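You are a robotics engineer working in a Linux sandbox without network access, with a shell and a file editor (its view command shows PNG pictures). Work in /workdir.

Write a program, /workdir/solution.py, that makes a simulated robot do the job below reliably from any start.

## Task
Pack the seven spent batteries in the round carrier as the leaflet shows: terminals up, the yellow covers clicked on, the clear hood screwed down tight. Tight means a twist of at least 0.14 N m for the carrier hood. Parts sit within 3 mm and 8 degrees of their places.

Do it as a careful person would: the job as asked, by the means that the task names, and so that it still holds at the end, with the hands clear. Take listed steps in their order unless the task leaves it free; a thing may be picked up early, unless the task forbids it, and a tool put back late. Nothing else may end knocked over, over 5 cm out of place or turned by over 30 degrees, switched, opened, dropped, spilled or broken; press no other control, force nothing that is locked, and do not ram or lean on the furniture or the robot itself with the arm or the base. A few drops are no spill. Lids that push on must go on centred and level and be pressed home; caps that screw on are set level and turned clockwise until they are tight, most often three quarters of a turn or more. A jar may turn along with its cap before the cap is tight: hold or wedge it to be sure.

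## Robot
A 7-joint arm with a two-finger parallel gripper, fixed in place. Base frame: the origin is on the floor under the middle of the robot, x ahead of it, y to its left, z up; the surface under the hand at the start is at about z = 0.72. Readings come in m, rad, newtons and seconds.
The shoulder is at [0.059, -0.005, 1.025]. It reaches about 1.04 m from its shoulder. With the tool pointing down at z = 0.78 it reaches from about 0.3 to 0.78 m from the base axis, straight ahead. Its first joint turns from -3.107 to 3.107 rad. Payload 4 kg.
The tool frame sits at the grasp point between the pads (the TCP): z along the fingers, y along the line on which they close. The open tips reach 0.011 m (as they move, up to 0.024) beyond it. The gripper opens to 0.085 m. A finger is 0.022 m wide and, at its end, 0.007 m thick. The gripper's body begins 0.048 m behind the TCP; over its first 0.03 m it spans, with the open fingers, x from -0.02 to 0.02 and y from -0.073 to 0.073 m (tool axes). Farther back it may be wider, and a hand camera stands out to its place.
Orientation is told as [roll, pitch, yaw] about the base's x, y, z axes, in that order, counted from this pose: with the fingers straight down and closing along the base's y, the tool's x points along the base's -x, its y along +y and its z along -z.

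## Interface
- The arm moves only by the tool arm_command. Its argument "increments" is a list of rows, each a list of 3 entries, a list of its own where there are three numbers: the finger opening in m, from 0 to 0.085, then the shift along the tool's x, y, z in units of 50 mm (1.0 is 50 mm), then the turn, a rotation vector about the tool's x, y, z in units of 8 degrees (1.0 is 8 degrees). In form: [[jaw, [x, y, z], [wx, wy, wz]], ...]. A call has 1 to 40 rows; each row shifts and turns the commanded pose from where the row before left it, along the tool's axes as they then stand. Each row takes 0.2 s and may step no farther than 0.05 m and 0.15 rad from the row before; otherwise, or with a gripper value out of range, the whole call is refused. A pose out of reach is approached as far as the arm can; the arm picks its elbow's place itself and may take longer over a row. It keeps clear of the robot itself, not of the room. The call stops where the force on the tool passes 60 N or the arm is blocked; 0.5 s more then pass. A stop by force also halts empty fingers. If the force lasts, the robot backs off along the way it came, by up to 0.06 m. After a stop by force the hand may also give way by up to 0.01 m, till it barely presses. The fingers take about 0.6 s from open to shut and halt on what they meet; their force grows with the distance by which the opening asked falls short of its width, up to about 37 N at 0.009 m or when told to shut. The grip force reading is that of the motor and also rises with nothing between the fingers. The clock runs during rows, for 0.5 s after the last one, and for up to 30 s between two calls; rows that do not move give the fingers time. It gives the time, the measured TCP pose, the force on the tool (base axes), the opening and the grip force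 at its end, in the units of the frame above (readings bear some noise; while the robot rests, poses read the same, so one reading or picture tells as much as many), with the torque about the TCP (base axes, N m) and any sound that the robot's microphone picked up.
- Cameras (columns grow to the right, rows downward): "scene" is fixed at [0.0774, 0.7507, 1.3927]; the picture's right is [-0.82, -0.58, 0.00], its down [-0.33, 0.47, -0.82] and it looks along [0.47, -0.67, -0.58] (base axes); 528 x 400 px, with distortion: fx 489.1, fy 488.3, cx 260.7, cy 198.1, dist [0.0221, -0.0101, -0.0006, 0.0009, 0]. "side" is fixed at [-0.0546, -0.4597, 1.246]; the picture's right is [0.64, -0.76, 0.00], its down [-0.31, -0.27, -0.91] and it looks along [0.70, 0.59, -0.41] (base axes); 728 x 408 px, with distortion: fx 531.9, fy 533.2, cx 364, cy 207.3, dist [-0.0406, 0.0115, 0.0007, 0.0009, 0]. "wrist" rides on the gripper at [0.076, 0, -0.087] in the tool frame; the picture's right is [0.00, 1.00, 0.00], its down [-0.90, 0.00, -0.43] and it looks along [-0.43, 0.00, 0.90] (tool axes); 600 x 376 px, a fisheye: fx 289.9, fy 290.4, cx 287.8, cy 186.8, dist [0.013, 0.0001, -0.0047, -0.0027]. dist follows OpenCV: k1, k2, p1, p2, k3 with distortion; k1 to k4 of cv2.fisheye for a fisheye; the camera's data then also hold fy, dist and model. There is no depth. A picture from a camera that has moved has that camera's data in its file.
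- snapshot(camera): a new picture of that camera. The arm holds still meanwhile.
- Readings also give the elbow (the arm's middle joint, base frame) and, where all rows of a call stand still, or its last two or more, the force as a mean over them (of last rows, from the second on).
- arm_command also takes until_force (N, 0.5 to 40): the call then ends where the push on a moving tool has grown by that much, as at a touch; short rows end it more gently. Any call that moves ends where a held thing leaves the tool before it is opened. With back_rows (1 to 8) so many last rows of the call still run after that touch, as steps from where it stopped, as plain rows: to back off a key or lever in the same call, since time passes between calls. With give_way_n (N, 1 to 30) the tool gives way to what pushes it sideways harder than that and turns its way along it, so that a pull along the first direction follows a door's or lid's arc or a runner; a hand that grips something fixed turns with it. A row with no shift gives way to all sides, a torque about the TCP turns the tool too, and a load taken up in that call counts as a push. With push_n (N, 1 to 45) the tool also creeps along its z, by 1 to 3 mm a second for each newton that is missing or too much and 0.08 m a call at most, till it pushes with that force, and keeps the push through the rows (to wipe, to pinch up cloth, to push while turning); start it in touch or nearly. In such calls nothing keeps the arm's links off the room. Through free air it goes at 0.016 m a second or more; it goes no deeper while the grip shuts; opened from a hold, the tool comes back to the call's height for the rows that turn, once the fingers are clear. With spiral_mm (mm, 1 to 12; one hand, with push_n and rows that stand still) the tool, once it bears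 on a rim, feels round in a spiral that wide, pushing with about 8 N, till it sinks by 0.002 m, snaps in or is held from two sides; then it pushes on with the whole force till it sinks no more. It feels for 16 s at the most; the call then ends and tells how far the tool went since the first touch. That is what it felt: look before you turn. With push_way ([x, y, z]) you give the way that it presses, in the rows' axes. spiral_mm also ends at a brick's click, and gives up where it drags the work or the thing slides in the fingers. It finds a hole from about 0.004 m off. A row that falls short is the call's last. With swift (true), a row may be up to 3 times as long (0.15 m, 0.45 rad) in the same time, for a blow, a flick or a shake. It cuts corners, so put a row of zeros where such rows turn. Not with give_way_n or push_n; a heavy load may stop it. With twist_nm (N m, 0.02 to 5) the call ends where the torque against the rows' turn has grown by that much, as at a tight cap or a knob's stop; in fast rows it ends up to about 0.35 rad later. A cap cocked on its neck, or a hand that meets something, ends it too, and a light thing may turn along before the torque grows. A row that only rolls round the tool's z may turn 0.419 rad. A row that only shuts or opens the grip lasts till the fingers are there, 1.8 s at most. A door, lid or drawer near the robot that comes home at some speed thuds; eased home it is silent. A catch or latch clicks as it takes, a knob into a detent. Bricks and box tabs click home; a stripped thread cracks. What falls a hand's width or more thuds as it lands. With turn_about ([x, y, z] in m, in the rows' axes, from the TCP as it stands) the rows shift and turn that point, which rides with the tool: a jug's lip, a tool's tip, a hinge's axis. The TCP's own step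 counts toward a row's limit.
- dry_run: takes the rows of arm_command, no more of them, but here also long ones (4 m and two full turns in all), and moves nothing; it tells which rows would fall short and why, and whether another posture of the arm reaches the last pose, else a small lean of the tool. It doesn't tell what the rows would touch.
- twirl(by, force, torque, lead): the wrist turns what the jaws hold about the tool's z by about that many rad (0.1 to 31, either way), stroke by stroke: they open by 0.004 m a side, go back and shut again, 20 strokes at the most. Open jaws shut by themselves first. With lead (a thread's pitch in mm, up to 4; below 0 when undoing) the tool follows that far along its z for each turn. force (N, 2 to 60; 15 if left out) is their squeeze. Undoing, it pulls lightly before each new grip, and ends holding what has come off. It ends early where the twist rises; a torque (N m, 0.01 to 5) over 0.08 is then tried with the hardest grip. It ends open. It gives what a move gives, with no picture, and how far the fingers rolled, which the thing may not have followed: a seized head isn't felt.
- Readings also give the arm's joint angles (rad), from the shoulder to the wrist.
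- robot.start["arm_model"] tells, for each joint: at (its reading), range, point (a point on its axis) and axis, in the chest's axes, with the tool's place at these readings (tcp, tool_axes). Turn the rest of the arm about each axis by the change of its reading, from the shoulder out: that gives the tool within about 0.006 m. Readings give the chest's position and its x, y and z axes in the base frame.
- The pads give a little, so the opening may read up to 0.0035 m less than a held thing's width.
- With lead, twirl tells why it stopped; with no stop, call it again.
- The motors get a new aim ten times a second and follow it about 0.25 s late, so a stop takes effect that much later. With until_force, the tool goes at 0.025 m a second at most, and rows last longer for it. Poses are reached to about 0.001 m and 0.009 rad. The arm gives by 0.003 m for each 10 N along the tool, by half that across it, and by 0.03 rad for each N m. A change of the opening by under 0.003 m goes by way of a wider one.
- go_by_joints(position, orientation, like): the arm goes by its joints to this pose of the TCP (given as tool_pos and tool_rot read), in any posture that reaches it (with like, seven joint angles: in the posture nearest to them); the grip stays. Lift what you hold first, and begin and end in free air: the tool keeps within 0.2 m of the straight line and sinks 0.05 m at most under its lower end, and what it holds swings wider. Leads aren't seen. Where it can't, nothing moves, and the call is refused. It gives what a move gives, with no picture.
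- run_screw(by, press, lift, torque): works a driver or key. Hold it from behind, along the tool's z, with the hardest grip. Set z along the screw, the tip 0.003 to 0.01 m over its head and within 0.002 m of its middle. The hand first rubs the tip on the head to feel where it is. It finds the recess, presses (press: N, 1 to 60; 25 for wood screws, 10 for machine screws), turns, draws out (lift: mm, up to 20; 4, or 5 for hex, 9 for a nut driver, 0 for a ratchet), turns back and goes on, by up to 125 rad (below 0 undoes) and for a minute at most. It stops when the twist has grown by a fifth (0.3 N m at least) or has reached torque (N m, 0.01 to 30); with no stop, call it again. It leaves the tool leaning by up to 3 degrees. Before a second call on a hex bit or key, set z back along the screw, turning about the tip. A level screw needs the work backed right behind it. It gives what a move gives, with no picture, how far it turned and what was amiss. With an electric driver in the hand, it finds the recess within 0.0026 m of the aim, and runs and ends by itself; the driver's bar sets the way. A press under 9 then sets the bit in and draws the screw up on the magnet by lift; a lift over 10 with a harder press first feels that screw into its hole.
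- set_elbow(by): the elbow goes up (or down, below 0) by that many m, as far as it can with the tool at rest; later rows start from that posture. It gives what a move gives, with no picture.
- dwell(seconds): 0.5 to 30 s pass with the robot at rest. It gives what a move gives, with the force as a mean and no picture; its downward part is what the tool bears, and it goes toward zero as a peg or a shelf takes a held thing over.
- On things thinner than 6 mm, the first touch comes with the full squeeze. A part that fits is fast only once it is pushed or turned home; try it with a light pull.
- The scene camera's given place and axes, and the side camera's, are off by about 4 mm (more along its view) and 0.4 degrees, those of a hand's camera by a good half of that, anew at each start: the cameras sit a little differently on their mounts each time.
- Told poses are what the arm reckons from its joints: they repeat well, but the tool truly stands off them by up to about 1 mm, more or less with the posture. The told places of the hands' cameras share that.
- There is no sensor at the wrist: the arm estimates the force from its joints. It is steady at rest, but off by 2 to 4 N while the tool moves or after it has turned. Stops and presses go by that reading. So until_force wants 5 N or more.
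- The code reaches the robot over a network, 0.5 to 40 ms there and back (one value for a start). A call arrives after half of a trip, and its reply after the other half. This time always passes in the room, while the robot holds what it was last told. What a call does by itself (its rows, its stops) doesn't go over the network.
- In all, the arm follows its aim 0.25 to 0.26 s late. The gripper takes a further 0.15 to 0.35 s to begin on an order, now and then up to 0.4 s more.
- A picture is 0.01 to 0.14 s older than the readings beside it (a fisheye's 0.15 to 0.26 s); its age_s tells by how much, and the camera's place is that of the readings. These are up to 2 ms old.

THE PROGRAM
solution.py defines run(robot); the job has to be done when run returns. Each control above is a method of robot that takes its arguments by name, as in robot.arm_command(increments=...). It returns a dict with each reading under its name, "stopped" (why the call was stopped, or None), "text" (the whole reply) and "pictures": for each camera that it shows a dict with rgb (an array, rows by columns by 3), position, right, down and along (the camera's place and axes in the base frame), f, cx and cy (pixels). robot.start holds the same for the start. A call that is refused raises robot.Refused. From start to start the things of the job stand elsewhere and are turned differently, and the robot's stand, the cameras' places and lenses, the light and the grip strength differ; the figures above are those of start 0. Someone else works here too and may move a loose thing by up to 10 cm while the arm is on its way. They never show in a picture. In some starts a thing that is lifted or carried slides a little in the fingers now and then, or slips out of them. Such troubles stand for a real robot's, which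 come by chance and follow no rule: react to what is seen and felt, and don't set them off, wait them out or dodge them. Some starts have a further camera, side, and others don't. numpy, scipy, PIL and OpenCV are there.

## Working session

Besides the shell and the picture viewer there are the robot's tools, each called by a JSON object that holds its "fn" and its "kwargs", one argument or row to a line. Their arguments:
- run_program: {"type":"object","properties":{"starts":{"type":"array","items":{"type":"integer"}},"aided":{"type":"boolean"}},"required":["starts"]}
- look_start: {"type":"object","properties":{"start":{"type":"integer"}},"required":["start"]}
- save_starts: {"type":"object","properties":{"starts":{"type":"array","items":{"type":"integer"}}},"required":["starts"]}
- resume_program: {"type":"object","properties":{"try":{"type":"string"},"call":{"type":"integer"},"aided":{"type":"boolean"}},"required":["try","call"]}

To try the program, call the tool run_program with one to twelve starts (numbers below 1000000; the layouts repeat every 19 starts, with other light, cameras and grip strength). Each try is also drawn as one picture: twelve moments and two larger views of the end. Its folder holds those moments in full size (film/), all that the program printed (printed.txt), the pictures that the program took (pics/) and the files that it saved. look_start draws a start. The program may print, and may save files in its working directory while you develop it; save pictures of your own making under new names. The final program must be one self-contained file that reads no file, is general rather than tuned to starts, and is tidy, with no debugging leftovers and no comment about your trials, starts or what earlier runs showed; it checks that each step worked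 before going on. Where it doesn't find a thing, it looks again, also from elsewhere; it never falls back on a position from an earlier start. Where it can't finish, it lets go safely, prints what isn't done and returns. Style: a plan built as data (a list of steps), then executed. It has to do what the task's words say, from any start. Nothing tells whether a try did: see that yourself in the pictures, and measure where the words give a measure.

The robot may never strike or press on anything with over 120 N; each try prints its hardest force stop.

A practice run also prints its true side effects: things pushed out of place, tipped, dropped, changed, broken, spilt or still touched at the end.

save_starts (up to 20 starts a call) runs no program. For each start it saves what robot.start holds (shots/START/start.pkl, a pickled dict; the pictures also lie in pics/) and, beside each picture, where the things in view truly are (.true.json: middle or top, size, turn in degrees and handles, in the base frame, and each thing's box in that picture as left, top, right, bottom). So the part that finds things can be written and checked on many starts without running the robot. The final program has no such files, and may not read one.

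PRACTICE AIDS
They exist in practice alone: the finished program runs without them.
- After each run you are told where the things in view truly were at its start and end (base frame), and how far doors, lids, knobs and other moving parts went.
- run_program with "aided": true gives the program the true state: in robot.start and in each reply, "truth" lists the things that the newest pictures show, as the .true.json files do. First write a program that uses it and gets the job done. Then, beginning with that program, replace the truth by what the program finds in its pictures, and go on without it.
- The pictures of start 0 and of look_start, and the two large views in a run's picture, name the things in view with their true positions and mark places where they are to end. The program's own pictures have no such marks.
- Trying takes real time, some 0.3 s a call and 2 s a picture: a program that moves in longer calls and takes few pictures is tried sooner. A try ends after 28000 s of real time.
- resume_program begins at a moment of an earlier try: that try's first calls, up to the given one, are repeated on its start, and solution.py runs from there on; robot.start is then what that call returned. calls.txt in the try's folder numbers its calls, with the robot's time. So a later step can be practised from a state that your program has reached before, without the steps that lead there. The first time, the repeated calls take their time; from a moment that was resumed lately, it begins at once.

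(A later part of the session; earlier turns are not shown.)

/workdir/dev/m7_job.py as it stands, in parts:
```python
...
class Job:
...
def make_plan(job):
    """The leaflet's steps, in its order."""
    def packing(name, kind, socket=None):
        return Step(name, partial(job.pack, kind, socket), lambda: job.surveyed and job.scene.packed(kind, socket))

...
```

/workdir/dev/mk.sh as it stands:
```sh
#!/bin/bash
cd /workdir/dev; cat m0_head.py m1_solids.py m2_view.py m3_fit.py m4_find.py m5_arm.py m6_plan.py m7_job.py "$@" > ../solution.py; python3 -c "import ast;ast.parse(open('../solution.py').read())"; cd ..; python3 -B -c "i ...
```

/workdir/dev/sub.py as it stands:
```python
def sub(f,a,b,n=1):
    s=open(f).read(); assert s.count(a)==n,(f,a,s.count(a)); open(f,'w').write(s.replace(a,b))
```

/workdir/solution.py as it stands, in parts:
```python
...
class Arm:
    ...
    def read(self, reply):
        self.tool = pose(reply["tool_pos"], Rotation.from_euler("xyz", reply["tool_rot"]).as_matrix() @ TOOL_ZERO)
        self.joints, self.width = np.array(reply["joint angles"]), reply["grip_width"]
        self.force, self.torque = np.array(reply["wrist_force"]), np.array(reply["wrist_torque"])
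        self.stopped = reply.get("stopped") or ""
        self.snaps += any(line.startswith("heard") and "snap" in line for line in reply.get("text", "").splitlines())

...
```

```bash
cd /workdir/dev; cat m0_head.py m5_arm.py m6_plan.py
```

```text
"""Pack the battery carrier as its leaflet shows and screw the hood down.

Everything is found with the hand camera by fitting models of the parts to its pictures.
The job is the list of steps that make_plan() builds; Job.execute() works through it.
Poses are 4 x 4 matrices in the base frame; lengths are in metres, angles in radians.
"""
import itertools
from collections import namedtuple
from dataclasses import dataclass, field
from functools import cached_property, lru_cache, partial

import cv2
import numpy as np
from scipy.optimize import least_squares
from scipy.spatial.transform import Rotation

# ---------------------------------------------------------------- the kit's measures

BENCH_Z = 0.72                      # the told height of the bench; refined by looking
BOARD = (0.21, 0.61, 0.009)         # the board's x points at the leaflet
LEAFLET_FOOT, LEAFLET_BACK = 0.118, 0.31
LEAFLET_HALF_WIDTH, LEAFLET_LENGTH, LEAFLET_LEAN = 0.214, 0.30, np.radians(28)
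BENCH_FRONT, WORK_AREA_Y = -0.17, (-0.54, 0.46)

SOCKETS = ("large", "block", "medium", "block", "large", "block", "medium")
SOCKET_RING, DISC_RADIUS = 0.057, 0.088
FLOOR_Z, RIM_Z, POST_Z = 0.010, 0.028, 0.100    # over the carrier's underside
SOCKET_INNER = {"large": (0.0170,), "medium": (0.0132,), "block": (0.01375, 0.00925)}
SOCKET_WALL = 0.0032

# A part's frame lies in its middle (the hood's: in its knob), z towards its terminals or closed side.
SIZE = {
    "large": (0.0332, 0.0332, 0.0615),
    "medium": (0.0254, 0.0254, 0.0500),
    "block": (0.0265, 0.0175, 0.0485),
    "cover": (0.0310, 0.0222, 0.0165),
    "hood": (0.1690, 0.1690, 0.1000),
}
CELLS = ("large", "medium")
ROUND = CELLS + ("hood",)
COVER_TOP = 0.0045                  # a clicked cover's top over the block battery's terminals
KNOB_FLATS, KNOB_HEIGHT = 0.0333, 0.018
HOOD_DROP = SIZE["hood"][2] - KNOB_HEIGHT / 2   # from the knob's middle down to the hood's rim
HOOD_WALL = 0.073
THREAD_PITCH, THREAD_TRAVEL = 0.00125, 0.005
TIGHT = 0.14                        # N m

UP = np.array([0.0, 0.0, 1.0])
OPEN, SHUT = 0.085, 0.0


class Trouble(Exception):
    """An attempt at a step did not work; the step may be tried again."""


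# ---------------------------------------------------------------- poses


def turn(vector):
    return Rotation.from_rotvec(vector).as_matrix()


def turn_vector(matrix):
    return Rotation.from_matrix(matrix).as_rotvec()


def pose(position=(0, 0, 0), rotation=np.eye(3)):
    """Build one pose or a stack of them."""
    position, rotation = np.asarray(position, float), np.asarray(rotation, float)
    out = np.zeros(np.broadcast_shapes(position.shape[:-1], rotation.shape[:-2]) + (4, 4))
    out[..., :3, :3], out[..., :3, 3], out[..., 3, 3] = rotation, position, 1.0
    return out


def spin(axis, angle):
    """Rotation matrices about the axis with the given index."""
    angle = np.asarray(angle, float)
    i, j = (axis + 1) % 3, (axis + 2) % 3
    out = np.zeros(angle.shape + (3, 3))
    out[..., axis, axis] = 1.0
    out[..., i, i] = out[..., j, j] = np.cos(angle)
    out[..., j, i], out[..., i, j] = np.sin(angle), -np.sin(angle)
    return out


def inverse(frame):
    rotation = np.swapaxes(frame[..., :3, :3], -1, -2)
    return pose(-(rotation @ frame[..., :3, 3:])[..., 0], rotation)


def apply(frame, points):
    """Points (n, 3), given in a frame or in each of a stack of frames, in the base frame."""
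    return np.asarray(points) @ np.swapaxes(frame[..., :3, :3], -1, -2) + frame[..., None, :3, 3]


def shifted(frame, shift):
    return pose(frame[..., :3, 3] + shift, frame[..., :3, :3])


def backed_off(tool, distance):
    return shifted(tool, -np.asarray(distance)[..., None] * tool[..., :3, 2])


def turned(frame, angle):
    """The frame turned about its own z."""
    return frame @ pose(rotation=spin(2, angle))


def heading(frame):
    return np.arctan2(frame[..., 1, 0], frame[..., 0, 0])


def tilt(frame):
    return np.arccos(np.clip(frame[..., 2, 2], -1, 1))


def length(vector):
    return np.sqrt(np.einsum("...i,...i", vector, vector))


def unit(vector):
    return vector / (length(vector)[..., None] + 1e-12)


def wrap(angle):
    return (angle + np.pi) % (2 * np.pi) - np.pi


def gap(a, b):
    return length(a[..., :3, 3] - b[..., :3, 3])


def grid(*axes):
    return np.array(list(itertools.product(*axes)), float)


FLIP = spin(0, np.pi)               # turns an upright frame into a tool that points down


def reverse(frame):
    """The frame turned end over end."""
    return frame @ pose(rotation=FLIP)


def pointing_down(camera_heading, pitch=0.0):
    """Tool axes with the hand camera on the given side; a negative pitch lowers the camera."""
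    return spin(2, camera_heading) @ FLIP @ spin(1, pitch)


# ---------------------------------------------------------------- moving the arm

TOOL_ZERO = np.diag([-1.0, 1.0, -1.0])
CAMERA_AT, CAMERA_AIM = np.array([0.076, 0.0, -0.087]), np.radians(19)
ROW_SHIFT, ROW_TURN = 0.05, np.radians(8)
# Ways round things, the best first: how far to lift the hand, to draw it in, and to keep it clear.
DETOURS = sorted(grid((0, 0.015, 0.03, 0.05, 0.075, 0.1, 0.15, 0.22, 0.3), (0, 0.07, 0.14), (0.014, 0.005)),
                 key=lambda detour: detour @ [1, 0.4, -30])


def line(start, end, step=0.04, turn_step=0.13):
    """Evenly spaced poses from start, which is left out, to end."""
    swing = turn_vector(start[:3, :3].T @ end[:3, :3])
    count = int(max(1, np.ceil(gap(start, end) / step), np.ceil(np.linalg.norm(swing) / turn_step)))
    shares = np.arange(1, count + 1)[:, None] / count
    return pose(start[:3, 3] + shares * (end - start)[:3, 3], start[:3, :3] @ turn(shares * swing))


def view_poses(target, options):
    """Tool poses that look at the target, for rows of camera heading, slant and distance."""
    camera_heading, slant, distance = options.T
    rotation = pointing_down(camera_heading, CAMERA_AIM - slant)
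    seen_at = CAMERA_AT + distance[:, None] * [-np.sin(CAMERA_AIM), 0, np.cos(CAMERA_AIM)]
    return pose(target - (rotation @ seen_at[..., None])[..., 0], rotation)


class Arm:
    """The robot's controls in terms of poses."""

    def __init__(self, robot):
        self.robot, self.kinematics = robot, Kinematics(robot.start)
        self.jaw, self.camera = OPEN, Camera()
        self.snaps = 0              # how many have been heard
        self.read(robot.start)

    def read(self, reply):
        self.tool = pose(reply["tool_pos"], Rotation.from_euler("xyz", reply["tool_rot"]).as_matrix() @ TOOL_ZERO)
        self.joints, self.width = np.array(reply["joint angles"]), reply["grip_width"]
        self.force, self.torque = np.array(reply["wrist_force"]), np.array(reply["wrist_torque"])
        self.stopped = reply.get("stopped") or ""
        self.snaps += any(line.startswith("heard") and "snap" in line for line in reply.get("text", "").splitlines())

    def follow(self, poses, rest=0, **guards):
        """Go through the poses, a row each, and then stand still for so many rows."""
        frames = np.array([self.tool, *poses])
        frames = np.concatenate([frames, np.repeat(frames[-1:], rest, 0)])
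        rows = [[self.jaw, (step[:3, 3] / ROW_SHIFT).tolist(), (turn_vector(step[:3, :3]) / ROW_TURN).tolist()]
                for step in inverse(frames[:-1]) @ frames[1:]]
        for first in range(0, len(rows), 40):
            self.read(self.robot.arm_command(increments=rows[first:first + 40], **guards))
            if self.stopped:
                break

    def move(self, *goals, step=0.04, rest=0, **guards):
        legs = [line(start, end, step) for start, end in zip((self.tool,) + goals, goals)]
        self.follow(np.concatenate(legs), rest, **guards)

    def grip(self, opening, **guards):
        self.jaw = float(np.clip(opening, SHUT, OPEN))
        self.follow([], 1, **guards)

    def roll(self, angle, step, **guards):
        """Turn the tool about its own axis, clockwise from above if positive; tells how far it went."""
        start, count = self.tool, int(np.ceil(abs(angle) / step))
        self.follow(turned(start, np.linspace(0, angle, count + 1)[1:]), **guards)
        return wrap(heading(inverse(start) @ self.tool) - angle / 2) + angle / 2

    def wait(self, seconds):
        self.read(self.robot.dwell(seconds=seconds))

    def swing(self, goal, posture, path):
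        """Go by the joints into the posture or, if the arm will not, along the path that they would take."""
        angles = Rotation.from_matrix(goal[:3, :3] @ TOOL_ZERO).as_euler("xyz")
        try:
            self.read(self.robot.go_by_joints(position=goal[:3, 3].tolist(), orientation=angles.tolist(),
                                              like=posture.tolist()))
        except self.robot.Refused:
            self.move(*path[1:], goal)

    def route(self, goal, solids, unseen, points):
        """The lowest clear way to the goal, if any: two corners, and the posture and path of a swing between them."""
        kinematics = self.kinematics
        ends = np.array([self.tool, goal])
        leeway = clearance(points, ends, solids) - 0.0015
        for lift, pull, margin in DETOURS:
            corners = kinematics.drawn_in(ends, ends[:, 2, 3].min() + lift, pull)
            postures, costs = kinematics.best(corners, self.joints)
            if np.isinf(costs[1]):
                continue
            start = kinematics.nearest(corners[0], self.joints) if gap(corners[0], self.tool) > 0.03 else self.joints
            straight = np.abs(postures[1] - start).max() < 1.1 and max(abs(start[6]), abs(postures[1, 6])) < 2.8
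            if straight:
                middle = line(corners[0], corners[1], 0.012, 0.08)
            else:
                shares = np.linspace(0, 1, 8 + int(14 * np.abs(postures[1] - start).max()))[:, None]
                middle = kinematics.forward(start + shares * (postures[1] - start))
                middle = shifted(middle, (1 - shares) * (corners[0] - middle[0])[:3, 3])
            legs = [(middle, solids + unseen, margin)] + [(line(end, corner, 0.012), solids, min(least, margin))
                                                          for end, corner, least in zip(ends, corners, leeway)]
            if all(clearance(points, leg, things).min() >= least for leg, things, least in legs):
                return corners, None if straight else (postures[1], middle)
        return None

    def travel(self, goal, solids, unseen, points):
        """Go to the goal, keeping the points clear of the solids and over the unseen; False if there is no way."""
        route = self.route(goal, solids, unseen, points)
        if route is None:
            return False
        (first, second), swing = route
        if swing is None:
            way = [corner for corner, end in ((first, self.tool), (second, goal)) if gap(corner, end) > 0.002]
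            self.move(*way, goal, rest=2)
            return True
        if gap(first, self.tool) > 0.002:
            self.move(first)
        if not self.stopped:
            self.swing(second, *swing)
        if not self.stopped:
            self.move(goal, rest=2)
        return True

    def look(self):
        reply = self.robot.snapshot(camera="wrist")
        return View(reply["pictures"]["wrist"], self.tool, self.width, self.camera)


# ---------------------------------------------------------------- choosing grasps and places

GRIP = {kind: size[1] for kind, size in SIZE.items()} | {"hood": KNOB_FLATS}
HOVER = {"large": 0.074, "medium": 0.074, "block": 0.074, "cover": 0.037, "hood": 0.104}    # over the seat
PINCH = {"large": 0.008, "medium": 0.010, "block": 0.008, "cover": 0.003, "hood": 0.003}    # over the middle
# With their costs: how far the tips reach past the pinch, and how far from the part the fingers come in.
BITES = ((0.008, 0.0), (0.005, 0.3), (0.002, 0.9), (-0.001, 2.0), (-0.006, 5.0))
FINGER_GAPS = ((0.009, 0.0), (0.005, 0.8), (0.003, 3.0))
# The room beside the hand and its cost; as a last resort the fingers may brush past what stands there.
CRAMPED = (-0.004, 0.0005, 0.0018, 0.0022, 0.008), (90.0, 25.0, 11.0, 1.5, 0.0)
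SAFE_DEPTH = 0.007                  # with less of a part between them, the tips ride up over its edges
RELEASE = 0.008                     # how much the fingers open to let go
LEAD_IN = 0.035                     # the straight, guarded end of the way to a grasp
STEEPEST = np.radians(78)
SKEWS = np.radians([0, -15, 15, -30, 30, -45, 45])
REST_WAYS = spin(1, np.radians([0, 90, -90, 180]))  # upright, lying or overturned, with the fingers at its sides
REST_COSTS = np.array([0, 6, 6, 14])

# hold is the part's pose in the tool frame; span is its width as the fingers come in; detours counts
# how often, at most, it must be put down and gripped anew before it can be packed.
Grasp = namedtuple("Grasp", "tool hold width span opening detours cost", defaults=[None] * 6 + [np.inf])


def squared(kind, hold):
    """How a held part is turned when the fingers close along y: upright, or lying if it is held by its ends."""
    if abs(hold[1, 2]) < 0.7:
        return pose(rotation=spin(2, np.arctan2(hold[1, 0], hold[1, 1])))
    quarters = -1 - np.arctan2(hold[2, 1], hold[2, 0]) / (np.pi / 2)
    return pose(rotation=ON_SIDE @ spin(2, np.pi / 2 * (quarters if kind in ROUND else round(quarters))))


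def holds_by_sides(kind):
    count = {"large": 24, "medium": 24, "hood": 8}.get(kind, 4)
    headings = (np.arange(count) + 0.5 * (kind == "hood")) * 2 * np.pi / count
    around, pitch, bite = grid(headings, np.radians(np.arange(-165, 181, 15)), range(len(BITES))).T
    bite, cost = np.array(BITES)[bite.astype(int)].T
    lengthwise = (np.abs(np.sin(pitch)) < 0.3) & (kind in SOCKETS)
    cost[~lengthwise & (bite < (0 if kind in ROUND else -0.003))] = np.inf
    across = (np.abs(np.cos(around)) > 0.5) | (kind in ROUND)
    width, depth = np.where(across, GRIP[kind], SIZE[kind][0]), np.where(across, *SIZE[kind][:2])
    behind = np.abs(np.cos(pitch)) * (SIZE[kind][2] / 2 - PINCH[kind]) + np.abs(np.sin(pitch)) * depth / 2
    cost += 4000 * np.maximum(SAFE_DEPTH - behind - bite, 0)
    rotation = pointing_down(0, pitch)
    pinch = np.where(np.abs(pitch) < 2.7, PINCH[kind], -PINCH[kind])[:, None] * UP
    square = pose(pinch - rotation[..., 2] * (tip_reach(width) - bite)[:, None], rotation)

    def can_rest(way, height):
        tools = pose(rotation=way) @ square
        lowest = (tools[:, 2, :3] @ hand_points(GRIP[kind]).T).min(1) + tools[:, 2, 3]
        return (tools[:, 2, 2] < -np.cos(STEEPEST)) & (lowest + height > 0.0017)

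    if kind == "hood":
        detours = np.where(can_rest(UPRIGHT, KNOB_HEIGHT / 2), 0, np.inf)
    else:
        detours = np.select([across & (np.abs(pitch) < 0.01), can_rest(UPRIGHT, SIZE[kind][2] / 2),
                             can_rest(REST_WAYS[1], depth / 2) | can_rest(REST_WAYS[2], depth / 2)], [0, 1, 2], 4)
    steepness = np.abs(pitch) if kind == "hood" else np.maximum(np.abs(pitch) - 0.8, 0) * (detours == 1)
    return pose(rotation=spin(2, around)) @ square, width, detours, cost + 2 * steepness


def holds_by_ends(kind):
    """For a part that lies too close to something for a finger to fit beside it."""
    around, way, bite = grid(np.radians(np.arange(0, 360, 15)), (-np.pi / 2, np.pi / 2), range(3)).T
    bite, cost = np.array(BITES)[bite.astype(int)].T
    rotation, width = spin(2, around) @ spin(0, way), np.full(len(cost), SIZE[kind][2])
    tools = pose(-rotation[..., 2] * (tip_reach(width) - bite)[:, None], rotation)
    return tools, width, np.full(len(cost), 3), cost + 3


@lru_cache(None)
def ways_to_hold(kind):
    """Tool poses in a part's frame, and for each the width gripped, the detours and the cost."""
    ways = [holds_by_sides(kind)] + [holds_by_ends(kind)] * (kind != "hood")
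    tools, widths, detours, costs = map(np.concatenate, zip(*ways))
    return tools, widths, detours, costs + 3.5 * detours


def choose_grasp(scene, part, arm):
    """The best way to grip a loose part, if any. Fingers that come in askew turn the part as they close."""
    holds, widths, detours, costs = ways_to_hold(part.kind)
    skews = SKEWS[:1] if part.kind in ROUND and tilt(part.frame) < 1 else SKEWS
    tools = pose(part.frame[:3, 3], spin(2, skews) @ part.frame[:3, :3])[:, None] @ holds
    skew, way = np.nonzero(np.isfinite(costs) & (tools[..., 2, 2] < -np.cos(STEEPEST)))
    tools = tools[skew, way]
    awkward = np.maximum(*(arm.kinematics.best(backed_off(tools, back), arm.joints)[1] for back in (0, LEAD_IN)))
    costs = (costs[way] + 0.5 * awkward + 0.5 * np.arccos(np.minimum(-tools[:, 2, 2], 1)) ** 2
             + (skew > 0) * (4 + 4 * np.abs(skews[skew])))
    floors, obstacles = scene.floors() + part.solids[:-1], scene.obstacles(part)
    best = Grasp()
    for index in np.argsort(costs):
        if costs[index] >= best.cost:
            break
        tool, width = tools[index], widths[way[index]]
        span = 2 * np.abs(apply(inverse(tool), part.solids[-1].outline)[:, 1]).max() if skew[index] else width
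        under = clearance(hand_points(width), tool, floors)
        for finger_gap, extra in FINGER_GAPS if under > 0.0012 else ():
            opening = round(min(span + 2 * finger_gap, OPEN), 3)
            low = min(under, clearance(hand_points(opening), tool, floors))
            side = clearance(hand_points(opening), backed_off(tool, (0, 0.015, LEAD_IN)), obstacles).min()
            repeats = sum(gap(old.tool, tool) < 0.005 and abs(old.tool[:3, 1] @ tool[:3, 1]) > 0.98
                          and abs(old.opening - opening) < 0.002 for old in scene.failed)
            total = costs[index] + extra + np.interp(side, *CRAMPED) + 400 * max(0.003 - low, 0) + 6 * repeats
            if low > 0.0012 and side > CRAMPED[0][0] and total < best.cost:
                best = Grasp(tool, inverse(holds[way[index]]), width, span, opening, detours[way[index]], total)
    return best


def handiest(scene, part, grasp, arm, rests, costs, lift, room):
    """Of some poses for the held part, the best one in which the hand can let go of it, or None."""
    tools = rests @ inverse(grasp.hold)
    costs = costs + 0.5 * np.maximum(*(arm.kinematics.best(shifted(tools, rise * UP), arm.joints)[1]
                                       for rise in (0, lift)))
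    costs[tools[:, 2, 2] > -np.cos(STEEPEST + 0.1)] = np.inf
    floors, obstacles = scene.floors(), scene.obstacles(part)
    best, least = None, np.inf
    for index in np.argsort(costs):
        if costs[index] >= least:
            break
        side = clearance(hand_points(grasp.width + RELEASE), tools[index], obstacles)
        total = costs[index] + 2 * max(1 - side / room, 0)
        if total < least and side > 0.001 and clearance(hand_points(grasp.width), tools[index], floors) > 0.0003:
            best, least = rests[index], total
    return best


def choose_way_round(scene, part, grasp, arm, seat):
    """How the held part is best turned in its seat, as a pose in the seat's frame, or None."""
    angles = np.radians(np.arange(0, 360, 15 if part.kind in ROUND else 180))
    rests = turned(seat, angles) @ squared(part.kind, grasp.hold)
    best = handiest(scene, part, grasp, arm, rests, 0.5 * np.sin(angles) ** 2, HOVER[part.kind], 0.007)
    return None if best is None else inverse(seat) @ best


def choose_rest(scene, part, grasp, arm):
    """A free place at which to put the held part down, upright if the hand allows, or None."""
    step = 0.02
    spots = grid(np.arange(BENCH_FRONT + 0.03, LEAFLET_BACK - 0.1, step), np.arange(-0.4, 0.41, step), [0])
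    edge = (np.abs(spots[:, :2]) - np.array(BOARD[:2]) / 2).max(1)
    spots = apply(scene.board, spots)
    radius = max(SIZE[part.kind]) / 2
    room = clearance(np.array([(0, 0, 0.01), (0, 0, 0.06)]), pose(spots), scene.obstacles(part), 0.15) - radius
    reach = length((spots - arm.kinematics.shoulder)[:, :2])
    costs = (length(spots - part.frame[:3, 3]) * 3 + 0.8 * (edge > 0) + 40 * np.maximum(0.05 - room, 0)
             + 15 * np.maximum(np.abs(reach - 0.5) - 0.12, 0))
    usable = np.flatnonzero((np.abs(edge) > min(radius, 0.05) + 0.005) & (room > 0.015))
    usable = usable[np.argsort(costs[usable])[:40]]
    spot, around, way = grid(usable, np.radians(np.arange(0, 360, 30)), range(len(REST_WAYS))).T
    spot, way = spot.astype(int), way.astype(int)
    rests = pose(spots[spot], spin(2, around) @ REST_WAYS[way]) @ squared(part.kind, grasp.hold)
    rests = scene.rested(part.kind, rests)
    outwards = (rests[:, :3, 2] * unit(spots[spot] - arm.kinematics.shoulder)).sum(1)
    return handiest(scene, part, grasp, arm, rests, costs[spot] + REST_COSTS[way] + 2 * outwards, LEAD_IN, 0.025)
```

```bash
cd /workdir/dev; python - <<'E'
from sub import sub
sub('m7_job.py','def packing(name, kind, socket=None):','def packing(name, kind, socket):')
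E
./mk.sh; wc -l ../solution.py; tail -25 ../solution.py; grep -n "open(\|pickle\|truth\|dbg\|import os" ../solution.py; python -c "import ast;ast.parse(open('/workdir/solution.py').read())"; cp ../solution.py keep_e17_plain.py
```

```text
1925 ../solution.py

def make_plan(job):
    """The leaflet's steps, in its order."""
    def packing(name, kind, socket):
        return Step(name, partial(job.pack, kind, socket), lambda: job.surveyed and job.scene.packed(kind, socket))

    def sockets(kind):
        return [socket for socket, fits in enumerate(SOCKETS) if fits == kind]

    return [
        Step("find the carrier and the parts", job.survey, lambda: job.surveyed),
        *[packing(f"put a {kind} battery into socket {socket + 1}", kind, socket)
          for kind in ("large", "medium", "block") for socket in sockets(kind)],
        *[packing(f"click a cover onto the battery in socket {socket + 1}", "cover", socket)
          for socket in sockets("block")],
        Step("check the packed carrier", job.inspect, lambda: job.inspected),
        Step("set the hood on", job.set_hood, lambda: job.surveyed and job.scene.packed("hood")),
        Step("screw the hood tight", job.screw_hood, lambda: job.tight),
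        Step("take the hand away", job.withdraw, lambda: job.clear),
    ]


def run(robot):
    job = Job(robot)
    job.execute(make_plan(job))
```

{"fn": "run_program", "kwargs": {
  "starts": [124,125,126,127,128,129,130,131]
}}

```text
start 124: the program ran to its end; ended at 963 s after 474 calls; force stops 0; side effects: none; picture: runs/024_start124/film.png
truly, at the start (base frame, m): large battery middle [0.677, -0.077, 0.76], turned -150.0 degrees; block battery middle [0.747, -0.275, 0.744], turned 121.0 degrees; medium battery middle [0.771, -0.085, 0.754], turned 78.0 degrees; block battery middle [0.591, -0.282, 0.744], turned 71.0 degrees; large battery middle [0.848, -0.147, 0.736], turned 94.0 degrees; block battery middle [0.623, -0.104, 0.753], turned -11.0 degrees; medium battery middle [0.645, -0.234, 0.745], turned 76.0 degrees; terminal cover middle [0.563, 0.014, 0.732], turned -122.0 degrees; terminal cover middle [0.564, -0.078, 0.728], turned -107.0 degrees; terminal cover middle [0.672, -0.167, 0.737], turned 140.0 degrees; carrier hood middle [0.649, 0.372, 0.779], turned -65.0 degrees; battery carrier middle [0.685, 0.13, 0.779], turned -90.0 degrees; battery board middle [0.685, 0.13, 0.724], turned -90.0 degrees
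truly, at the end (base frame, m): large battery middle [0.744, 0.13, 0.77], turned -61.0 degrees; block battery middle [0.675, 0.075, 0.763], turned -103.0 degrees; medium battery middle [0.723, 0.086, 0.764], turned 87.0 degrees; block battery middle [0.723, 0.175, 0.763], turned 51.0 degrees; large battery middle [0.636, 0.105, 0.77], turned 27.0 degrees; block battery middle [0.636, 0.155, 0.763], turned -26.0 degrees; medium battery middle [0.675, 0.185, 0.764], turned 134.0 degrees; terminal cover middle [0.675, 0.075, 0.784], turned -103.0 degrees; terminal cover middle [0.636, 0.155, 0.784], turned -26.0 degrees; terminal cover middle [0.723, 0.175, 0.784], turned -129.0 degrees; carrier hood middle [0.687, 0.13, 0.789], turned 7.0 degrees; battery carrier middle [0.687, 0.13, 0.779], turned -90.0 degrees; battery board middle [0.685, 0.13, 0.724], turned -90.0 degrees; leaflet middle [0.9, 0.13, 0.853], turned -90.0 degrees; green-marked carton top front flap middle [1.033, 0.26, 0.956], turned to -1.0 degrees (shut 90.0, open 0.0); green-marked carton middle [1.033, 0.26, 0.821], turned -94.0 degrees
truly, parts that move: red carton top front flap turns from 90 (shut) to 0 (open) degrees: -52.8 at the start, -52.8 to -52.8 on the way, -52.8 at the end; green-marked carton top front flap turns from 90 (shut) to 0 (open) degrees: -1 at the start, -1 to -1 on the way, -1 at the end; plain carton top front flap turns from 90 (shut) to 0 (open) degrees: 2 at the start, 2 to 2 on the way, 2 at the end; small carton top front flap turns from 90 (shut) to 0 (open) degrees: 48.2 at the start, 48.2 to 48.2 on the way, 48.2 at the end; small carton tape length turns from 0 (shut) to 165 (open) degrees: -90 at the start, -90 to -90 on the way, -90 at the end; plain carton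 tape length turns from 0 (shut) to 165 (open) degrees: -90 at the start, -90 to -90 on the way, -90 at the end; small carton far side panel turns from 0 (shut) to 88 (open) degrees: 0 at the start, 0 to 0 on the way, 0 at the end; foil-lined carton top front flap turns from 90 (shut) to 0 (open) degrees: -35.1 at the start, -35.1 to -35.1 on the way, -35.1 at the end
Could not put a large battery into socket 5 this time: the large slipped out of the fingers.
Could not put a large battery into socket 5 this time: the large slipped out of the fingers.
Could not click a cover onto the battery in socket 4 this time: the cover slipped out of the fingers.
Could not click a cover onto the battery in socket 6 this time: the cover slipped out of the fingers.
Could not click a cover onto the battery in socket 6 this time: the cover slipped out of the fingers.
Could not click a cover onto the battery in socket 6 this time: the cover slipped out of the fingers.
The carrier is packed and its hood is tight.

start 125: the program ran to its end; ended at 570 s after 301 calls; force stops 0; side effects: none; picture: runs/024_start125/film.png
truly, at the start (base frame, m): large battery middle [0.588, -0.164, 0.76], turned -142.0 degrees; block battery middle [0.552, -0.031, 0.753], turned 93.0 degrees; medium battery middle [0.529, -0.25, 0.745], turned -69.0 degrees; block battery middle [0.405, -0.114, 0.744], turned -5.0 degrees; large battery middle [0.76, -0.13, 0.751], turned -15.0 degrees; block battery middle [0.485, -0.092, 0.753], turned 98.0 degrees; medium battery middle [0.411, -0.174, 0.745], turned 35.0 degrees; terminal cover middle [0.458, 0.0, 0.737], turned -19.0 degrees; terminal cover middle [0.658, -0.23, 0.728], turned -154.0 degrees; terminal cover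 middle [0.487, -0.194, 0.731], turned 172.0 degrees; carrier hood middle [0.512, 0.432, 0.779], turned -140.0 degrees
truly, at the end (base frame, m): large battery middle [0.591, 0.128, 0.77], turned -93.0 degrees; block battery middle [0.57, 0.173, 0.763], turned 51.0 degrees; medium battery middle [0.57, 0.084, 0.764], turned -15.0 degrees; block battery middle [0.482, 0.154, 0.763], turned -26.0 degrees; large battery middle [0.482, 0.104, 0.77], turned 55.0 degrees; block battery middle [0.521, 0.073, 0.763], turned 77.0 degrees; medium battery middle [0.522, 0.184, 0.764], turned 48.0 degrees; terminal cover middle [0.482, 0.154, 0.784], turned -26.0 degrees; terminal cover middle [0.57, 0.173, 0.784], turned -129.0 degrees; terminal cover middle [0.521, 0.073, 0.784], turned -103.0 degrees; carrier hood middle [0.534, 0.129, 0.789], turned -83.0 degrees; battery carrier middle [0.534, 0.129, 0.779], turned -90.0 degrees; battery board middle [0.534, 0.129, 0.724], turned -90.0 degrees; leaflet middle [0.75, 0.13, 0.853], turned -90.0 degrees; green-marked carton top front flap middle [0.883, 0.26, 0.956], turned to -1.0 degrees (shut 90.0, open 0.0); foil-lined carton middle [0.904, 0.094, 0.801], turned -93.0 degrees
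truly, parts that move: red carton top front flap turns from 90 (shut) to 0 (open) degrees: -52.8 at the start, -52.8 to -52.8 on the way, -52.8 at the end; green-marked carton top front flap turns from 90 (shut) to 0 (open) degrees: -1 at the start, -1 to -1 on the way, -1 at the end; plain carton top front flap turns from 90 (shut) to 0 (open) degrees: 2 at the start, 2 to 2 on the way, 2 at the end; small carton top front flap turns from 90 (shut) to 0 (open) degrees: 48.2 at the start, 48.2 to 48.2 on the way, 48.2 at the end; small carton tape length turns from 0 (shut) to 165 (open) degrees: -90 at the start, -90 to -90 on the way, -90 at the end; plain carton tape length turns from 0 (shut) to 165 (open) degrees: -90 at the start, -90 to -90 on the way, -90 at the end; small carton far side panel turns from 0 (shut) to 88 (open) degrees: 0 at the start, 0 to 0 on the way, 0 at the end; plain carton side panel turns from 0 (shut) to 88 (open) degrees: -0 at the start, -0 to -0 on the way, -0 at the end
The carrier is packed and its hood is tight.

start 126: the program ran to its end; ended at 713 s after 365 calls; force stops 0; side effects: none; picture: runs/024_start126/film.png
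truly, at the start (base frame, m): large battery middle [0.718, -0.227, 0.736], turned -179.0 degrees; block battery middle [0.694, -0.127, 0.753], turned 89.0 degrees; medium battery middle [0.758, -0.061, 0.754], turned 5.0 degrees; block battery middle [0.807, -0.181, 0.744], turned 109.0 degrees; large battery middle [0.634, -0.269, 0.751], turned -167.0 degrees; block battery middle [0.602, -0.004, 0.753], turned 151.0 degrees; medium battery middle [0.553, 0.025, 0.745], turned 82.0 degrees; terminal cover middle [0.608, -0.102, 0.737], turned 41.0 degrees; terminal cover middle [0.563, -0.193, 0.728], turned -15.0 degrees; terminal cover middle [0.684, 0.0, 0.737], turned 135.0 degrees; carrier hood middle [0.623, 0.401, 0.777], turned -125.0 degrees; battery carrier middle [0.685, 0.13, 0.779], turned -90.0 degrees; battery board middle [0.685, 0.13, 0.724], turned -90.0 degrees
truly, at the end (base frame, m): large battery middle [0.635, 0.106, 0.77], turned -50.0 degrees; block battery middle [0.722, 0.174, 0.763], turned 51.0 degrees; medium battery middle [0.674, 0.186, 0.764], turned 47.0 degrees; block battery middle [0.674, 0.074, 0.763], turned 77.0 degrees; large battery middle [0.743, 0.13, 0.77], turned 146.0 degrees; block battery middle [0.635, 0.155, 0.763], turned 154.0 degrees; medium battery middle [0.722, 0.086, 0.764], turned 74.0 degrees; terminal cover middle [0.722, 0.174, 0.784], turned 51.0 degrees; terminal cover middle [0.674, 0.074, 0.784], turned 77.0 degrees; terminal cover middle [0.635, 0.155, 0.784], turned 154.0 degrees; carrier hood middle [0.686, 0.13, 0.789], turned -157.0 degrees; battery carrier middle [0.686, 0.13, 0.779], turned -90.0 degrees; battery board middle [0.685, 0.13, 0.724], turned -90.0 degrees; leaflet middle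 [0.9, 0.13, 0.853], turned -90.0 degrees; green-marked carton top front flap middle [1.033, 0.26, 0.956], turned to -1.0 degrees (shut 90.0, open 0.0); foil-lined carton middle [1.054, 0.094, 0.801], turned -93.0 degrees
truly, parts that move: red carton top front flap turns from 90 (shut) to 0 (open) degrees: -52.8 at the start, -52.8 to -52.8 on the way, -52.8 at the end; green-marked carton top front flap turns from 90 (shut) to 0 (open) degrees: -1 at the start, -1 to -1 on the way, -1 at the end; plain carton top front flap turns from 90 (shut) to 0 (open) degrees: 2 at the start, 2 to 2 on the way, 2 at the end; small carton top front flap turns from 90 (shut) to 0 (open) degrees: 48.2 at the start, 48.2 to 48.2 on the way, 48.2 at the end; small carton tape length turns from 0 (shut) to 165 (open) degrees: -90 at the start, -90 to -90 on the way, -90 at the end; small carton top left flap turns from 90 (shut) to 0 (open) degrees: -12 at the start, -12 to -12 on the way, -12 at the end; plain carton tape length turns from 0 (shut) to 165 (open) degrees: -90 at the start, -90 to -90 on the way, -90 at the end
Could not put a large battery into socket 1 this time: the large slipped out of the fingers.
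Could not put a large battery into socket 5 this time: the large slipped out of the fingers.
Could not put a medium battery into socket 3 this time: the medium slipped out of the fingers.
The carrier is packed and its hood is tight.

start 127: the program ran to its end; ended at 521 s after 283 calls; force stops 0; side effects: none; picture: runs/024_start127/film.png
truly, at the start (base frame, m): large battery middle [0.565, 0.051, 0.76], turned 104.0 degrees; block battery middle [0.774, -0.113, 0.744], turned 73.0 degrees; medium battery middle [0.47, -0.14, 0.745], turned 121.0 degrees; block battery middle [0.567, -0.107, 0.753], turned -41.0 degrees; large battery middle [0.624, -0.085, 0.76], turned 54.0 degrees; block battery middle [0.463, 0.007, 0.744], turned -55.0 degrees; medium battery middle [0.59, -0.219, 0.745], turned -17.0 degrees; terminal cover middle [0.497, 0.301, 0.737], turned 39.0 degrees; terminal cover middle [0.549, -0.05, 0.737], turned -78.0 degrees; terminal cover middle [0.726, -0.185, 0.728], turned 109.0 degrees; carrier hood middle [0.569, 0.468, 0.779], turned -112.0 degrees; battery carrier middle [0.585, 0.18, 0.779], turned -90.0 degrees; battery board middle [0.585, 0.18, 0.724], turned -90.0 degrees; leaflet middle [0.8, 0.18, 0.853], turned -90.0 degrees
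truly, at the end (base frame, m): large battery middle [0.535, 0.155, 0.77], turned 159.0 degrees; block battery middle [0.573, 0.124, 0.763], turned 77.0 degrees; medium battery middle [0.573, 0.235, 0.764], turned 120.0 degrees; block battery middle [0.534, 0.204, 0.763], turned -26.0 degrees; large battery middle [0.643, 0.179, 0.77], turned 144.0 degrees; block battery middle [0.622, 0.224, 0.763], turned 51.0 degrees; medium battery middle [0.621, 0.135, 0.764], turned -38.0 degrees; terminal cover middle [0.534, 0.204, 0.784], turned -26.0 degrees; terminal cover middle [0.622, 0.224, 0.784], turned -129.0 degrees; terminal cover middle [0.573, 0.124, 0.784], turned 77.0 degrees; carrier hood middle [0.586, 0.179, 0.789], turned -128.0 degrees; battery carrier middle [0.586, 0.179, 0.779], turned -90.0 degrees; battery board middle [0.585, 0.179, 0.724], turned -90.0 degrees; leaflet middle [0.8, 0.18, 0.853], turned -90.0 degrees; green-marked carton top front flap middle [0.933, 0.31, 0.956], turned to -1.0 degrees (shut 90.0, open 0.0); foil-lined carton middle [0.954, 0.144, 0.801], turned -93.0 degrees
truly, parts that move: red carton top front flap turns from 90 (shut) to 0 (open) degrees: -52.8 at the start, -52.8 to -52.8 on the way, -52.8 at the end; green-marked carton top front flap turns from 90 (shut) to 0 (open) degrees: -1 at the start, -1 to -1 on the way, -1 at the end; plain carton top front flap turns from 90 (shut) to 0 (open) degrees: 2 at the start, 2 to 2 on the way, 2 at the end; small carton top front flap turns from 90 (shut) to 0 (open) degrees: 48.2 at the start, 48.2 to 48.2 on the way, 48.2 at the end; small carton tape length turns from 0 (shut) to 165 (open) degrees: -90 at the start, -90 to -90 on the way, -90 at the end; plain carton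 tape length turns from 0 (shut) to 165 (open) degrees: -90 at the start, -90 to -90 on the way, -90 at the end; small carton top left flap turns from 90 (shut) to 0 (open) degrees: -12 at the start, -12 to -12 on the way, -12 at the end; foil-lined carton tape length turns from 0 (shut) to 165 (open) degrees: -90 at the start, -90 to -90 on the way, -90 at the end
The carrier is packed and its hood is tight.

start 128: the program ran to its end; ended at 583 s after 316 calls; force stops 0; side effects: none; picture: runs/024_start128/film.png
truly, at the start (base frame, m): large battery middle [0.684, -0.073, 0.76], turned 175.0 degrees; block battery middle [0.624, -0.065, 0.753], turned -111.0 degrees; medium battery middle [0.698, -0.178, 0.745], turned -158.0 degrees; block battery middle [0.778, -0.044, 0.733], turned 171.0 degrees; large battery middle [0.677, -0.014, 0.76], turned 100.0 degrees; block battery middle [0.556, 0.039, 0.753], turned 53.0 degrees; medium battery middle [0.644, -0.184, 0.745], turned 37.0 degrees; terminal cover middle [0.632, 0.105, 0.737], turned -129.0 degrees; terminal cover middle [0.568, -0.036, 0.737], turned -40.0 degrees; terminal cover middle [0.626, 0.035, 0.737], turned -15.0 degrees; carrier hood middle [0.585, 0.471, 0.779], turned -137.0 degrees; battery carrier middle [0.635, 0.23, 0.779], turned -90.0 degrees; battery board middle [0.635, 0.23, 0.724], turned -90.0 degrees
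truly, at the end (base frame, m): large battery middle [0.586, 0.206, 0.77], turned -145.0 degrees; block battery middle [0.673, 0.276, 0.763], turned -129.0 degrees; medium battery middle [0.625, 0.286, 0.764], turned -160.0 degrees; block battery middle [0.624, 0.176, 0.763], turned 78.0 degrees; large battery middle [0.694, 0.231, 0.77], turned 158.0 degrees; block battery middle [0.585, 0.256, 0.763], turned 154.0 degrees; medium battery middle [0.673, 0.187, 0.764], turned 32.0 degrees; terminal cover middle [0.673, 0.276, 0.784], turned -128.0 degrees; terminal cover middle [0.585, 0.256, 0.784], turned -26.0 degrees; terminal cover middle [0.624, 0.176, 0.784], turned 77.0 degrees; carrier hood middle [0.637, 0.231, 0.789], turned -127.0 degrees; battery carrier middle [0.637, 0.231, 0.779], turned -90.0 degrees; battery board middle [0.635, 0.23, 0.724], turned -90.0 degrees; leaflet middle [0.85, 0.23, 0.853], turned -90.0 degrees; foil-lined carton top front flap middle [0.984, 0.195, 0.905], turned to -35.1 degrees (shut 90.0, open 0.0); green-marked carton top front flap middle [0.983, 0.36, 0.956], turned to -1.0 degrees (shut 90.0, open 0.0)
truly, parts that move: red carton top front flap turns from 90 (shut) to 0 (open) degrees: -52.8 at the start, -52.8 to -52.8 on the way, -52.8 at the end; green-marked carton top front flap turns from 90 (shut) to 0 (open) degrees: -1 at the start, -1 to -1 on the way, -1 at the end; plain carton top front flap turns from 90 (shut) to 0 (open) degrees: 2 at the start, 2 to 2 on the way, 2 at the end; foil-lined carton top front flap turns from 90 (shut) to 0 (open) degrees: -35.1 at the start, -35.1 to -35.1 on the way, -35.1 at the end; small carton top front flap turns from 90 (shut) to 0 (open) degrees: 48.2 at the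 start, 48.2 to 48.2 on the way, 48.2 at the end; small carton tape length turns from 0 (shut) to 165 (open) degrees: -90 at the start, -90 to -90 on the way, -90 at the end; plain carton tape length turns from 0 (shut) to 165 (open) degrees: -90 at the start, -90 to -90 on the way, -90 at the end; small carton top left flap turns from 90 (shut) to 0 (open) degrees: -12 at the start, -12 to -12 on the way, -12 at the end
Could not set the hood on this time: the hood slipped out of the fingers.
The carrier is packed and its hood is tight.

start 129: the program ran to its end; ended at 646 s after 352 calls; force stops 0; side effects: none; picture: runs/024_start129/film.png
truly, at the start (base frame, m): large battery middle [0.743, -0.213, 0.76], turned -75.0 degrees; block battery middle [0.563, -0.291, 0.744], turned 24.0 degrees; medium battery middle [0.564, -0.187, 0.745], turned -177.0 degrees; block battery middle [0.866, -0.218, 0.744], turned -104.0 degrees; large battery middle [0.68, -0.182, 0.76], turned -21.0 degrees; block battery middle [0.709, -0.367, 0.744], turned -119.0 degrees; medium battery middle [0.616, -0.297, 0.745], turned -43.0 degrees; terminal cover middle [0.671, -0.093, 0.737], turned -91.0 degrees; terminal cover middle [0.715, -0.114, 0.737], turned -163.0 degrees; terminal cover middle [0.605, -0.094, 0.737], turned -123.0 degrees; carrier hood middle [0.633, 0.309, 0.777], turned 154.0 degrees; battery carrier middle [0.685, 0.03, 0.779], turned -90.0 degrees; battery board middle [0.685, 0.03, 0.724], turned -90.0 degrees
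truly, at the end (base frame, m): large battery middle [0.636, 0.006, 0.77], turned -70.0 degrees; block battery middle [0.723, 0.074, 0.763], turned 51.0 degrees; medium battery middle [0.674, 0.085, 0.764], turned -120.0 degrees; block battery middle [0.675, -0.025, 0.763], turned -103.0 degrees; large battery middle [0.744, 0.03, 0.77], turned -57.0 degrees; block battery middle [0.636, 0.055, 0.763], turned -27.0 degrees; medium battery middle [0.723, -0.015, 0.764], turned 26.0 degrees; terminal cover middle [0.675, -0.025, 0.784], turned -103.0 degrees; terminal cover middle [0.636, 0.055, 0.784], turned 153.0 degrees; terminal cover middle [0.723, 0.074, 0.784], turned -129.0 degrees; carrier hood middle [0.687, 0.03, 0.789], turned 128.0 degrees; battery carrier middle [0.687, 0.03, 0.779], turned -90.0 degrees; battery board middle [0.685, 0.03, 0.724], turned -90.0 degrees; leaflet middle [0.9, 0.03, 0.853], turned -90.0 degrees; foil-lined carton top front flap middle [1.034, -0.005, 0.905], turned to -35.1 degrees (shut 90.0, open 0.0); green-marked carton top front flap middle [1.033, 0.16, 0.956], turned to -1.0 degrees (shut 90.0, open 0.0)
truly, parts that move: red carton top front flap turns from 90 (shut) to 0 (open) degrees: -52.8 at the start, -52.8 to -52.8 on the way, -52.8 at the end; green-marked carton top front flap turns from 90 (shut) to 0 (open) degrees: -1 at the start, -1 to -1 on the way, -1 at the end; foil-lined carton top front flap turns from 90 (shut) to 0 (open) degrees: -35.1 at the start, -35.1 to -35.1 on the way, -35.1 at the end; plain carton top front flap turns from 90 (shut) to 0 (open) degrees: 2 at the start, 2 to 2 on the way, 2 at the end; small carton top front flap turns from 90 (shut) to 0 (open) degrees: 48.2 at the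 start, 48.2 to 48.2 on the way, 48.2 at the end; small carton tape length turns from 0 (shut) to 165 (open) degrees: -90 at the start, -90 to -90 on the way, -90 at the end; plain carton tape length turns from 0 (shut) to 165 (open) degrees: -90 at the start, -90 to -90 on the way, -90 at the end; green-marked carton tape length turns from 0 (shut) to 165 (open) degrees: -90 at the start, -90 to -90 on the way, -90 at the end
Could not put a large battery into socket 1 this time: the large slipped out of the fingers.
Could not put a block battery into socket 4 this time: the block is no longer where it was seen.
The carrier is packed and its hood is tight.

start 130: the program ran to its end; ended at 614 s after 327 calls; force stops 0; side effects: none; picture: runs/024_start130/film.png
truly, at the start (base frame, m): large battery middle [0.457, 0.202, 0.751], turned 170.0 degrees; block battery middle [0.533, -0.206, 0.729], turned -167.0 degrees; medium battery middle [0.768, -0.176, 0.745], turned 28.0 degrees; block battery middle [0.46, -0.004, 0.744], turned 88.0 degrees; large battery middle [0.611, -0.256, 0.751], turned -119.0 degrees; block battery middle [0.649, 0.011, 0.753], turned 44.0 degrees; medium battery middle [0.587, -0.005, 0.754], turned -90.0 degrees; terminal cover middle [0.767, -0.122, 0.728], turned 62.0 degrees; terminal cover middle [0.582, -0.139, 0.737], turned -179.0 degrees; terminal cover middle [0.538, -0.249, 0.728], turned 174.0 degrees; carrier hood middle [0.562, 0.388, 0.779], turned -91.0 degrees
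truly, at the end (base frame, m): large battery middle [0.536, 0.106, 0.77], turned -149.0 degrees; block battery middle [0.574, 0.074, 0.763], turned -104.0 degrees; medium battery middle [0.623, 0.086, 0.764], turned 156.0 degrees; block battery middle [0.623, 0.175, 0.763], turned 51.0 degrees; large battery middle [0.645, 0.13, 0.77], turned 0.0 degrees; block battery middle [0.536, 0.155, 0.763], turned -26.0 degrees; medium battery middle [0.575, 0.186, 0.764], turned -139.0 degrees; terminal cover middle [0.574, 0.074, 0.784], turned 76.0 degrees; terminal cover middle [0.536, 0.155, 0.784], turned -26.0 degrees; terminal cover middle [0.623, 0.175, 0.784], turned -130.0 degrees; carrier hood middle [0.587, 0.13, 0.789], turned -83.0 degrees; battery carrier middle [0.587, 0.13, 0.779], turned -90.0 degrees; battery board middle [0.585, 0.13, 0.724], turned -90.0 degrees; leaflet middle [0.8, 0.13, 0.853], turned -90.0 degrees; foil-lined carton top front flap middle [0.934, 0.095, 0.905], turned to -35.1 degrees (shut 90.0, open 0.0); green-marked carton top front flap middle [0.933, 0.26, 0.956], turned to -1.0 degrees (shut 90.0, open 0.0)
truly, parts that move: red carton top front flap turns from 90 (shut) to 0 (open) degrees: -52.8 at the start, -52.8 to -52.8 on the way, -52.8 at the end; green-marked carton top front flap turns from 90 (shut) to 0 (open) degrees: -1 at the start, -1 to -1 on the way, -1 at the end; plain carton top front flap turns from 90 (shut) to 0 (open) degrees: 2 at the start, 2 to 2 on the way, 2 at the end; foil-lined carton top front flap turns from 90 (shut) to 0 (open) degrees: -35.1 at the start, -35.1 to -35.1 on the way, -35.1 at the end; small carton top front flap turns from 90 (shut) to 0 (open) degrees: 48.2 at the start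, 48.2 to 48.2 on the way, 48.2 at the end; small carton tape length turns from 0 (shut) to 165 (open) degrees: -90 at the start, -90 to -90 on the way, -90 at the end; small carton top left flap turns from 90 (shut) to 0 (open) degrees: -12 at the start, -12 to -12 on the way, -12 at the end; small carton far side panel turns from 0 (shut) to 88 (open) degrees: 0 at the start, 0 to 0 on the way, 0 at the end
The carrier is packed and its hood is tight.

start 131: the program ran to its end; ended at 565 s after 302 calls; force stops 0; side effects: none; picture: runs/024_start131/film.png
truly, at the start (base frame, m): large battery middle [0.799, -0.149, 0.751], turned 33.0 degrees; block battery middle [0.589, -0.026, 0.753], turned -122.0 degrees; medium battery middle [0.568, -0.129, 0.754], turned 15.0 degrees; block battery middle [0.645, 0.009, 0.753], turned 3.0 degrees; large battery middle [0.571, -0.198, 0.751], turned -64.0 degrees; block battery middle [0.705, -0.199, 0.744], turned -4.0 degrees; medium battery middle [0.696, -0.086, 0.754], turned 107.0 degrees; terminal cover middle [0.522, -0.181, 0.732], turned 99.0 degrees; terminal cover middle [0.51, -0.097, 0.728], turned -132.0 degrees; terminal cover middle [0.526, 0.003, 0.736], turned -136.0 degrees; carrier hood middle [0.613, 0.43, 0.779], turned -119.0 degrees; battery carrier middle [0.635, 0.13, 0.779], turned -90.0 degrees; battery board middle [0.635, 0.13, 0.724], turned -90.0 degrees
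truly, at the end (base frame, m): large battery middle [0.585, 0.106, 0.77], turned 16.0 degrees; block battery middle [0.672, 0.175, 0.763], turned -129.0 degrees; medium battery middle [0.623, 0.186, 0.764], turned 91.0 degrees; block battery middle [0.624, 0.075, 0.763], turned 77.0 degrees; large battery middle [0.694, 0.13, 0.77], turned 0.0 degrees; block battery middle [0.585, 0.154, 0.763], turned -26.0 degrees; medium battery middle [0.672, 0.086, 0.764], turned 145.0 degrees; terminal cover middle [0.585, 0.154, 0.784], turned -26.0 degrees; terminal cover middle [0.624, 0.075, 0.784], turned -103.0 degrees; terminal cover middle [0.672, 0.175, 0.784], turned -129.0 degrees; carrier hood middle [0.636, 0.13, 0.789], turned -127.0 degrees; battery carrier middle [0.636, 0.13, 0.779], turned -90.0 degrees; battery board middle [0.635, 0.13, 0.724], turned -90.0 degrees; leaflet middle [0.85, 0.13, 0.853], turned -90.0 degrees; green-marked carton top front flap middle [0.983, 0.26, 0.956], turned to -1.0 degrees (shut 90.0, open 0.0); green-marked carton middle [0.983, 0.26, 0.821], turned -94.0 degrees
truly, parts that move: red carton top front flap turns from 90 (shut) to 0 (open) degrees: -52.8 at the start, -52.8 to -52.8 on the way, -52.8 at the end; green-marked carton top front flap turns from 90 (shut) to 0 (open) degrees: -1 at the start, -1 to -1 on the way, -1 at the end; plain carton top front flap turns from 90 (shut) to 0 (open) degrees: 2 at the start, 2 to 2 on the way, 2 at the end; small carton top front flap turns from 90 (shut) to 0 (open) degrees: 48.2 at the start, 48.2 to 48.2 on the way, 48.2 at the end; small carton tape length turns from 0 (shut) to 165 (open) degrees: -90 at the start, -90 to -90 on the way, -90 at the end; green-marked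 carton tape length turns from 0 (shut) to 165 (open) degrees: -90 at the start, -90 to -90 on the way, -90 at the end; plain carton tape length turns from 0 (shut) to 165 (open) degrees: -90 at the start, -90 to -90 on the way, -90 at the end; small carton far side panel turns from 0 (shut) to 88 (open) degrees: 0 at the start, 0 to 0 on the way, 0 at the end
The carrier is packed and its hood is tight.
```

```bash
cd /workdir; ls runs/024_start124; ls runs/024_start124/pics | tail -30 | tr '\n' ' '; ls runs/024_start124/film; tail -42 runs/024_start125/calls.txt | cut -c1-200
```

```text
calls.txt
film
film.png
pics
printed.txt
solution.py
431_wrist.json 431_wrist.png 433_wrist.json 433_wrist.png 437_wrist.json 437_wrist.png 440_wrist.json 440_wrist.png 442_wrist.json 442_wrist.png 450_wrist.json 450_wrist.png 458_wrist.json 458_wrist.png 463_wrist.json 463_wrist.png 471_wrist.json 471_wrist.png 479_wrist.json 479_wrist.png 488_wrist.json 488_wrist.png 496_wrist.json 496_wrist.png 506_wrist.json 506_wrist.png 514_wrist.json 514_wrist.png 521_wrist.json 521_wrist.png 00_0s.png
01_26s.png
02_89s.png
03_121s.png
04_168s.png
05_217s.png
06_316s.png
07_396s.png
08_490s.png
09_609s.png
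10_839s.png
11_963s.png
260 480.5 s snapshot
261 481.5 s arm_command
262 483.3 s arm_command
263 490.9 s arm_command
264 492.2 s arm_command
265 493.8 s arm_command
266 498.2 s arm_command
267 499.3 s arm_command
268 499.3 s snapshot
269 500.3 s arm_command
270 502.1 s arm_command
271 509.7 s arm_command
272 511.0 s arm_command
273 512.5 s arm_command
274 517.3 s arm_command
275 518.4 s arm_command
276 518.5 s snapshot
277 519.4 s arm_command
278 520.5 s arm_command
279 528.1 s arm_command
280 529.5 s arm_command
281 531.0 s arm_command
282 535.6 s arm_command
283 536.8 s arm_command
284 536.8 s snapshot
285 537.8 s arm_command
286 539.5 s arm_command
287 546.0 s arm_command
288 548.4 s arm_command
289 549.7 s arm_command
290 551.4 s arm_command
291 556.0 s arm_command
292 557.1 s arm_command
293 557.2 s snapshot
294 558.1 s arm_command
295 560.4 s arm_command
296 564.5 s arm_command
297 565.8 s arm_command
298 566.9 s arm_command
299 568.2 s arm_command
300 568.2 s snapshot
301 569.6 s arm_command
```

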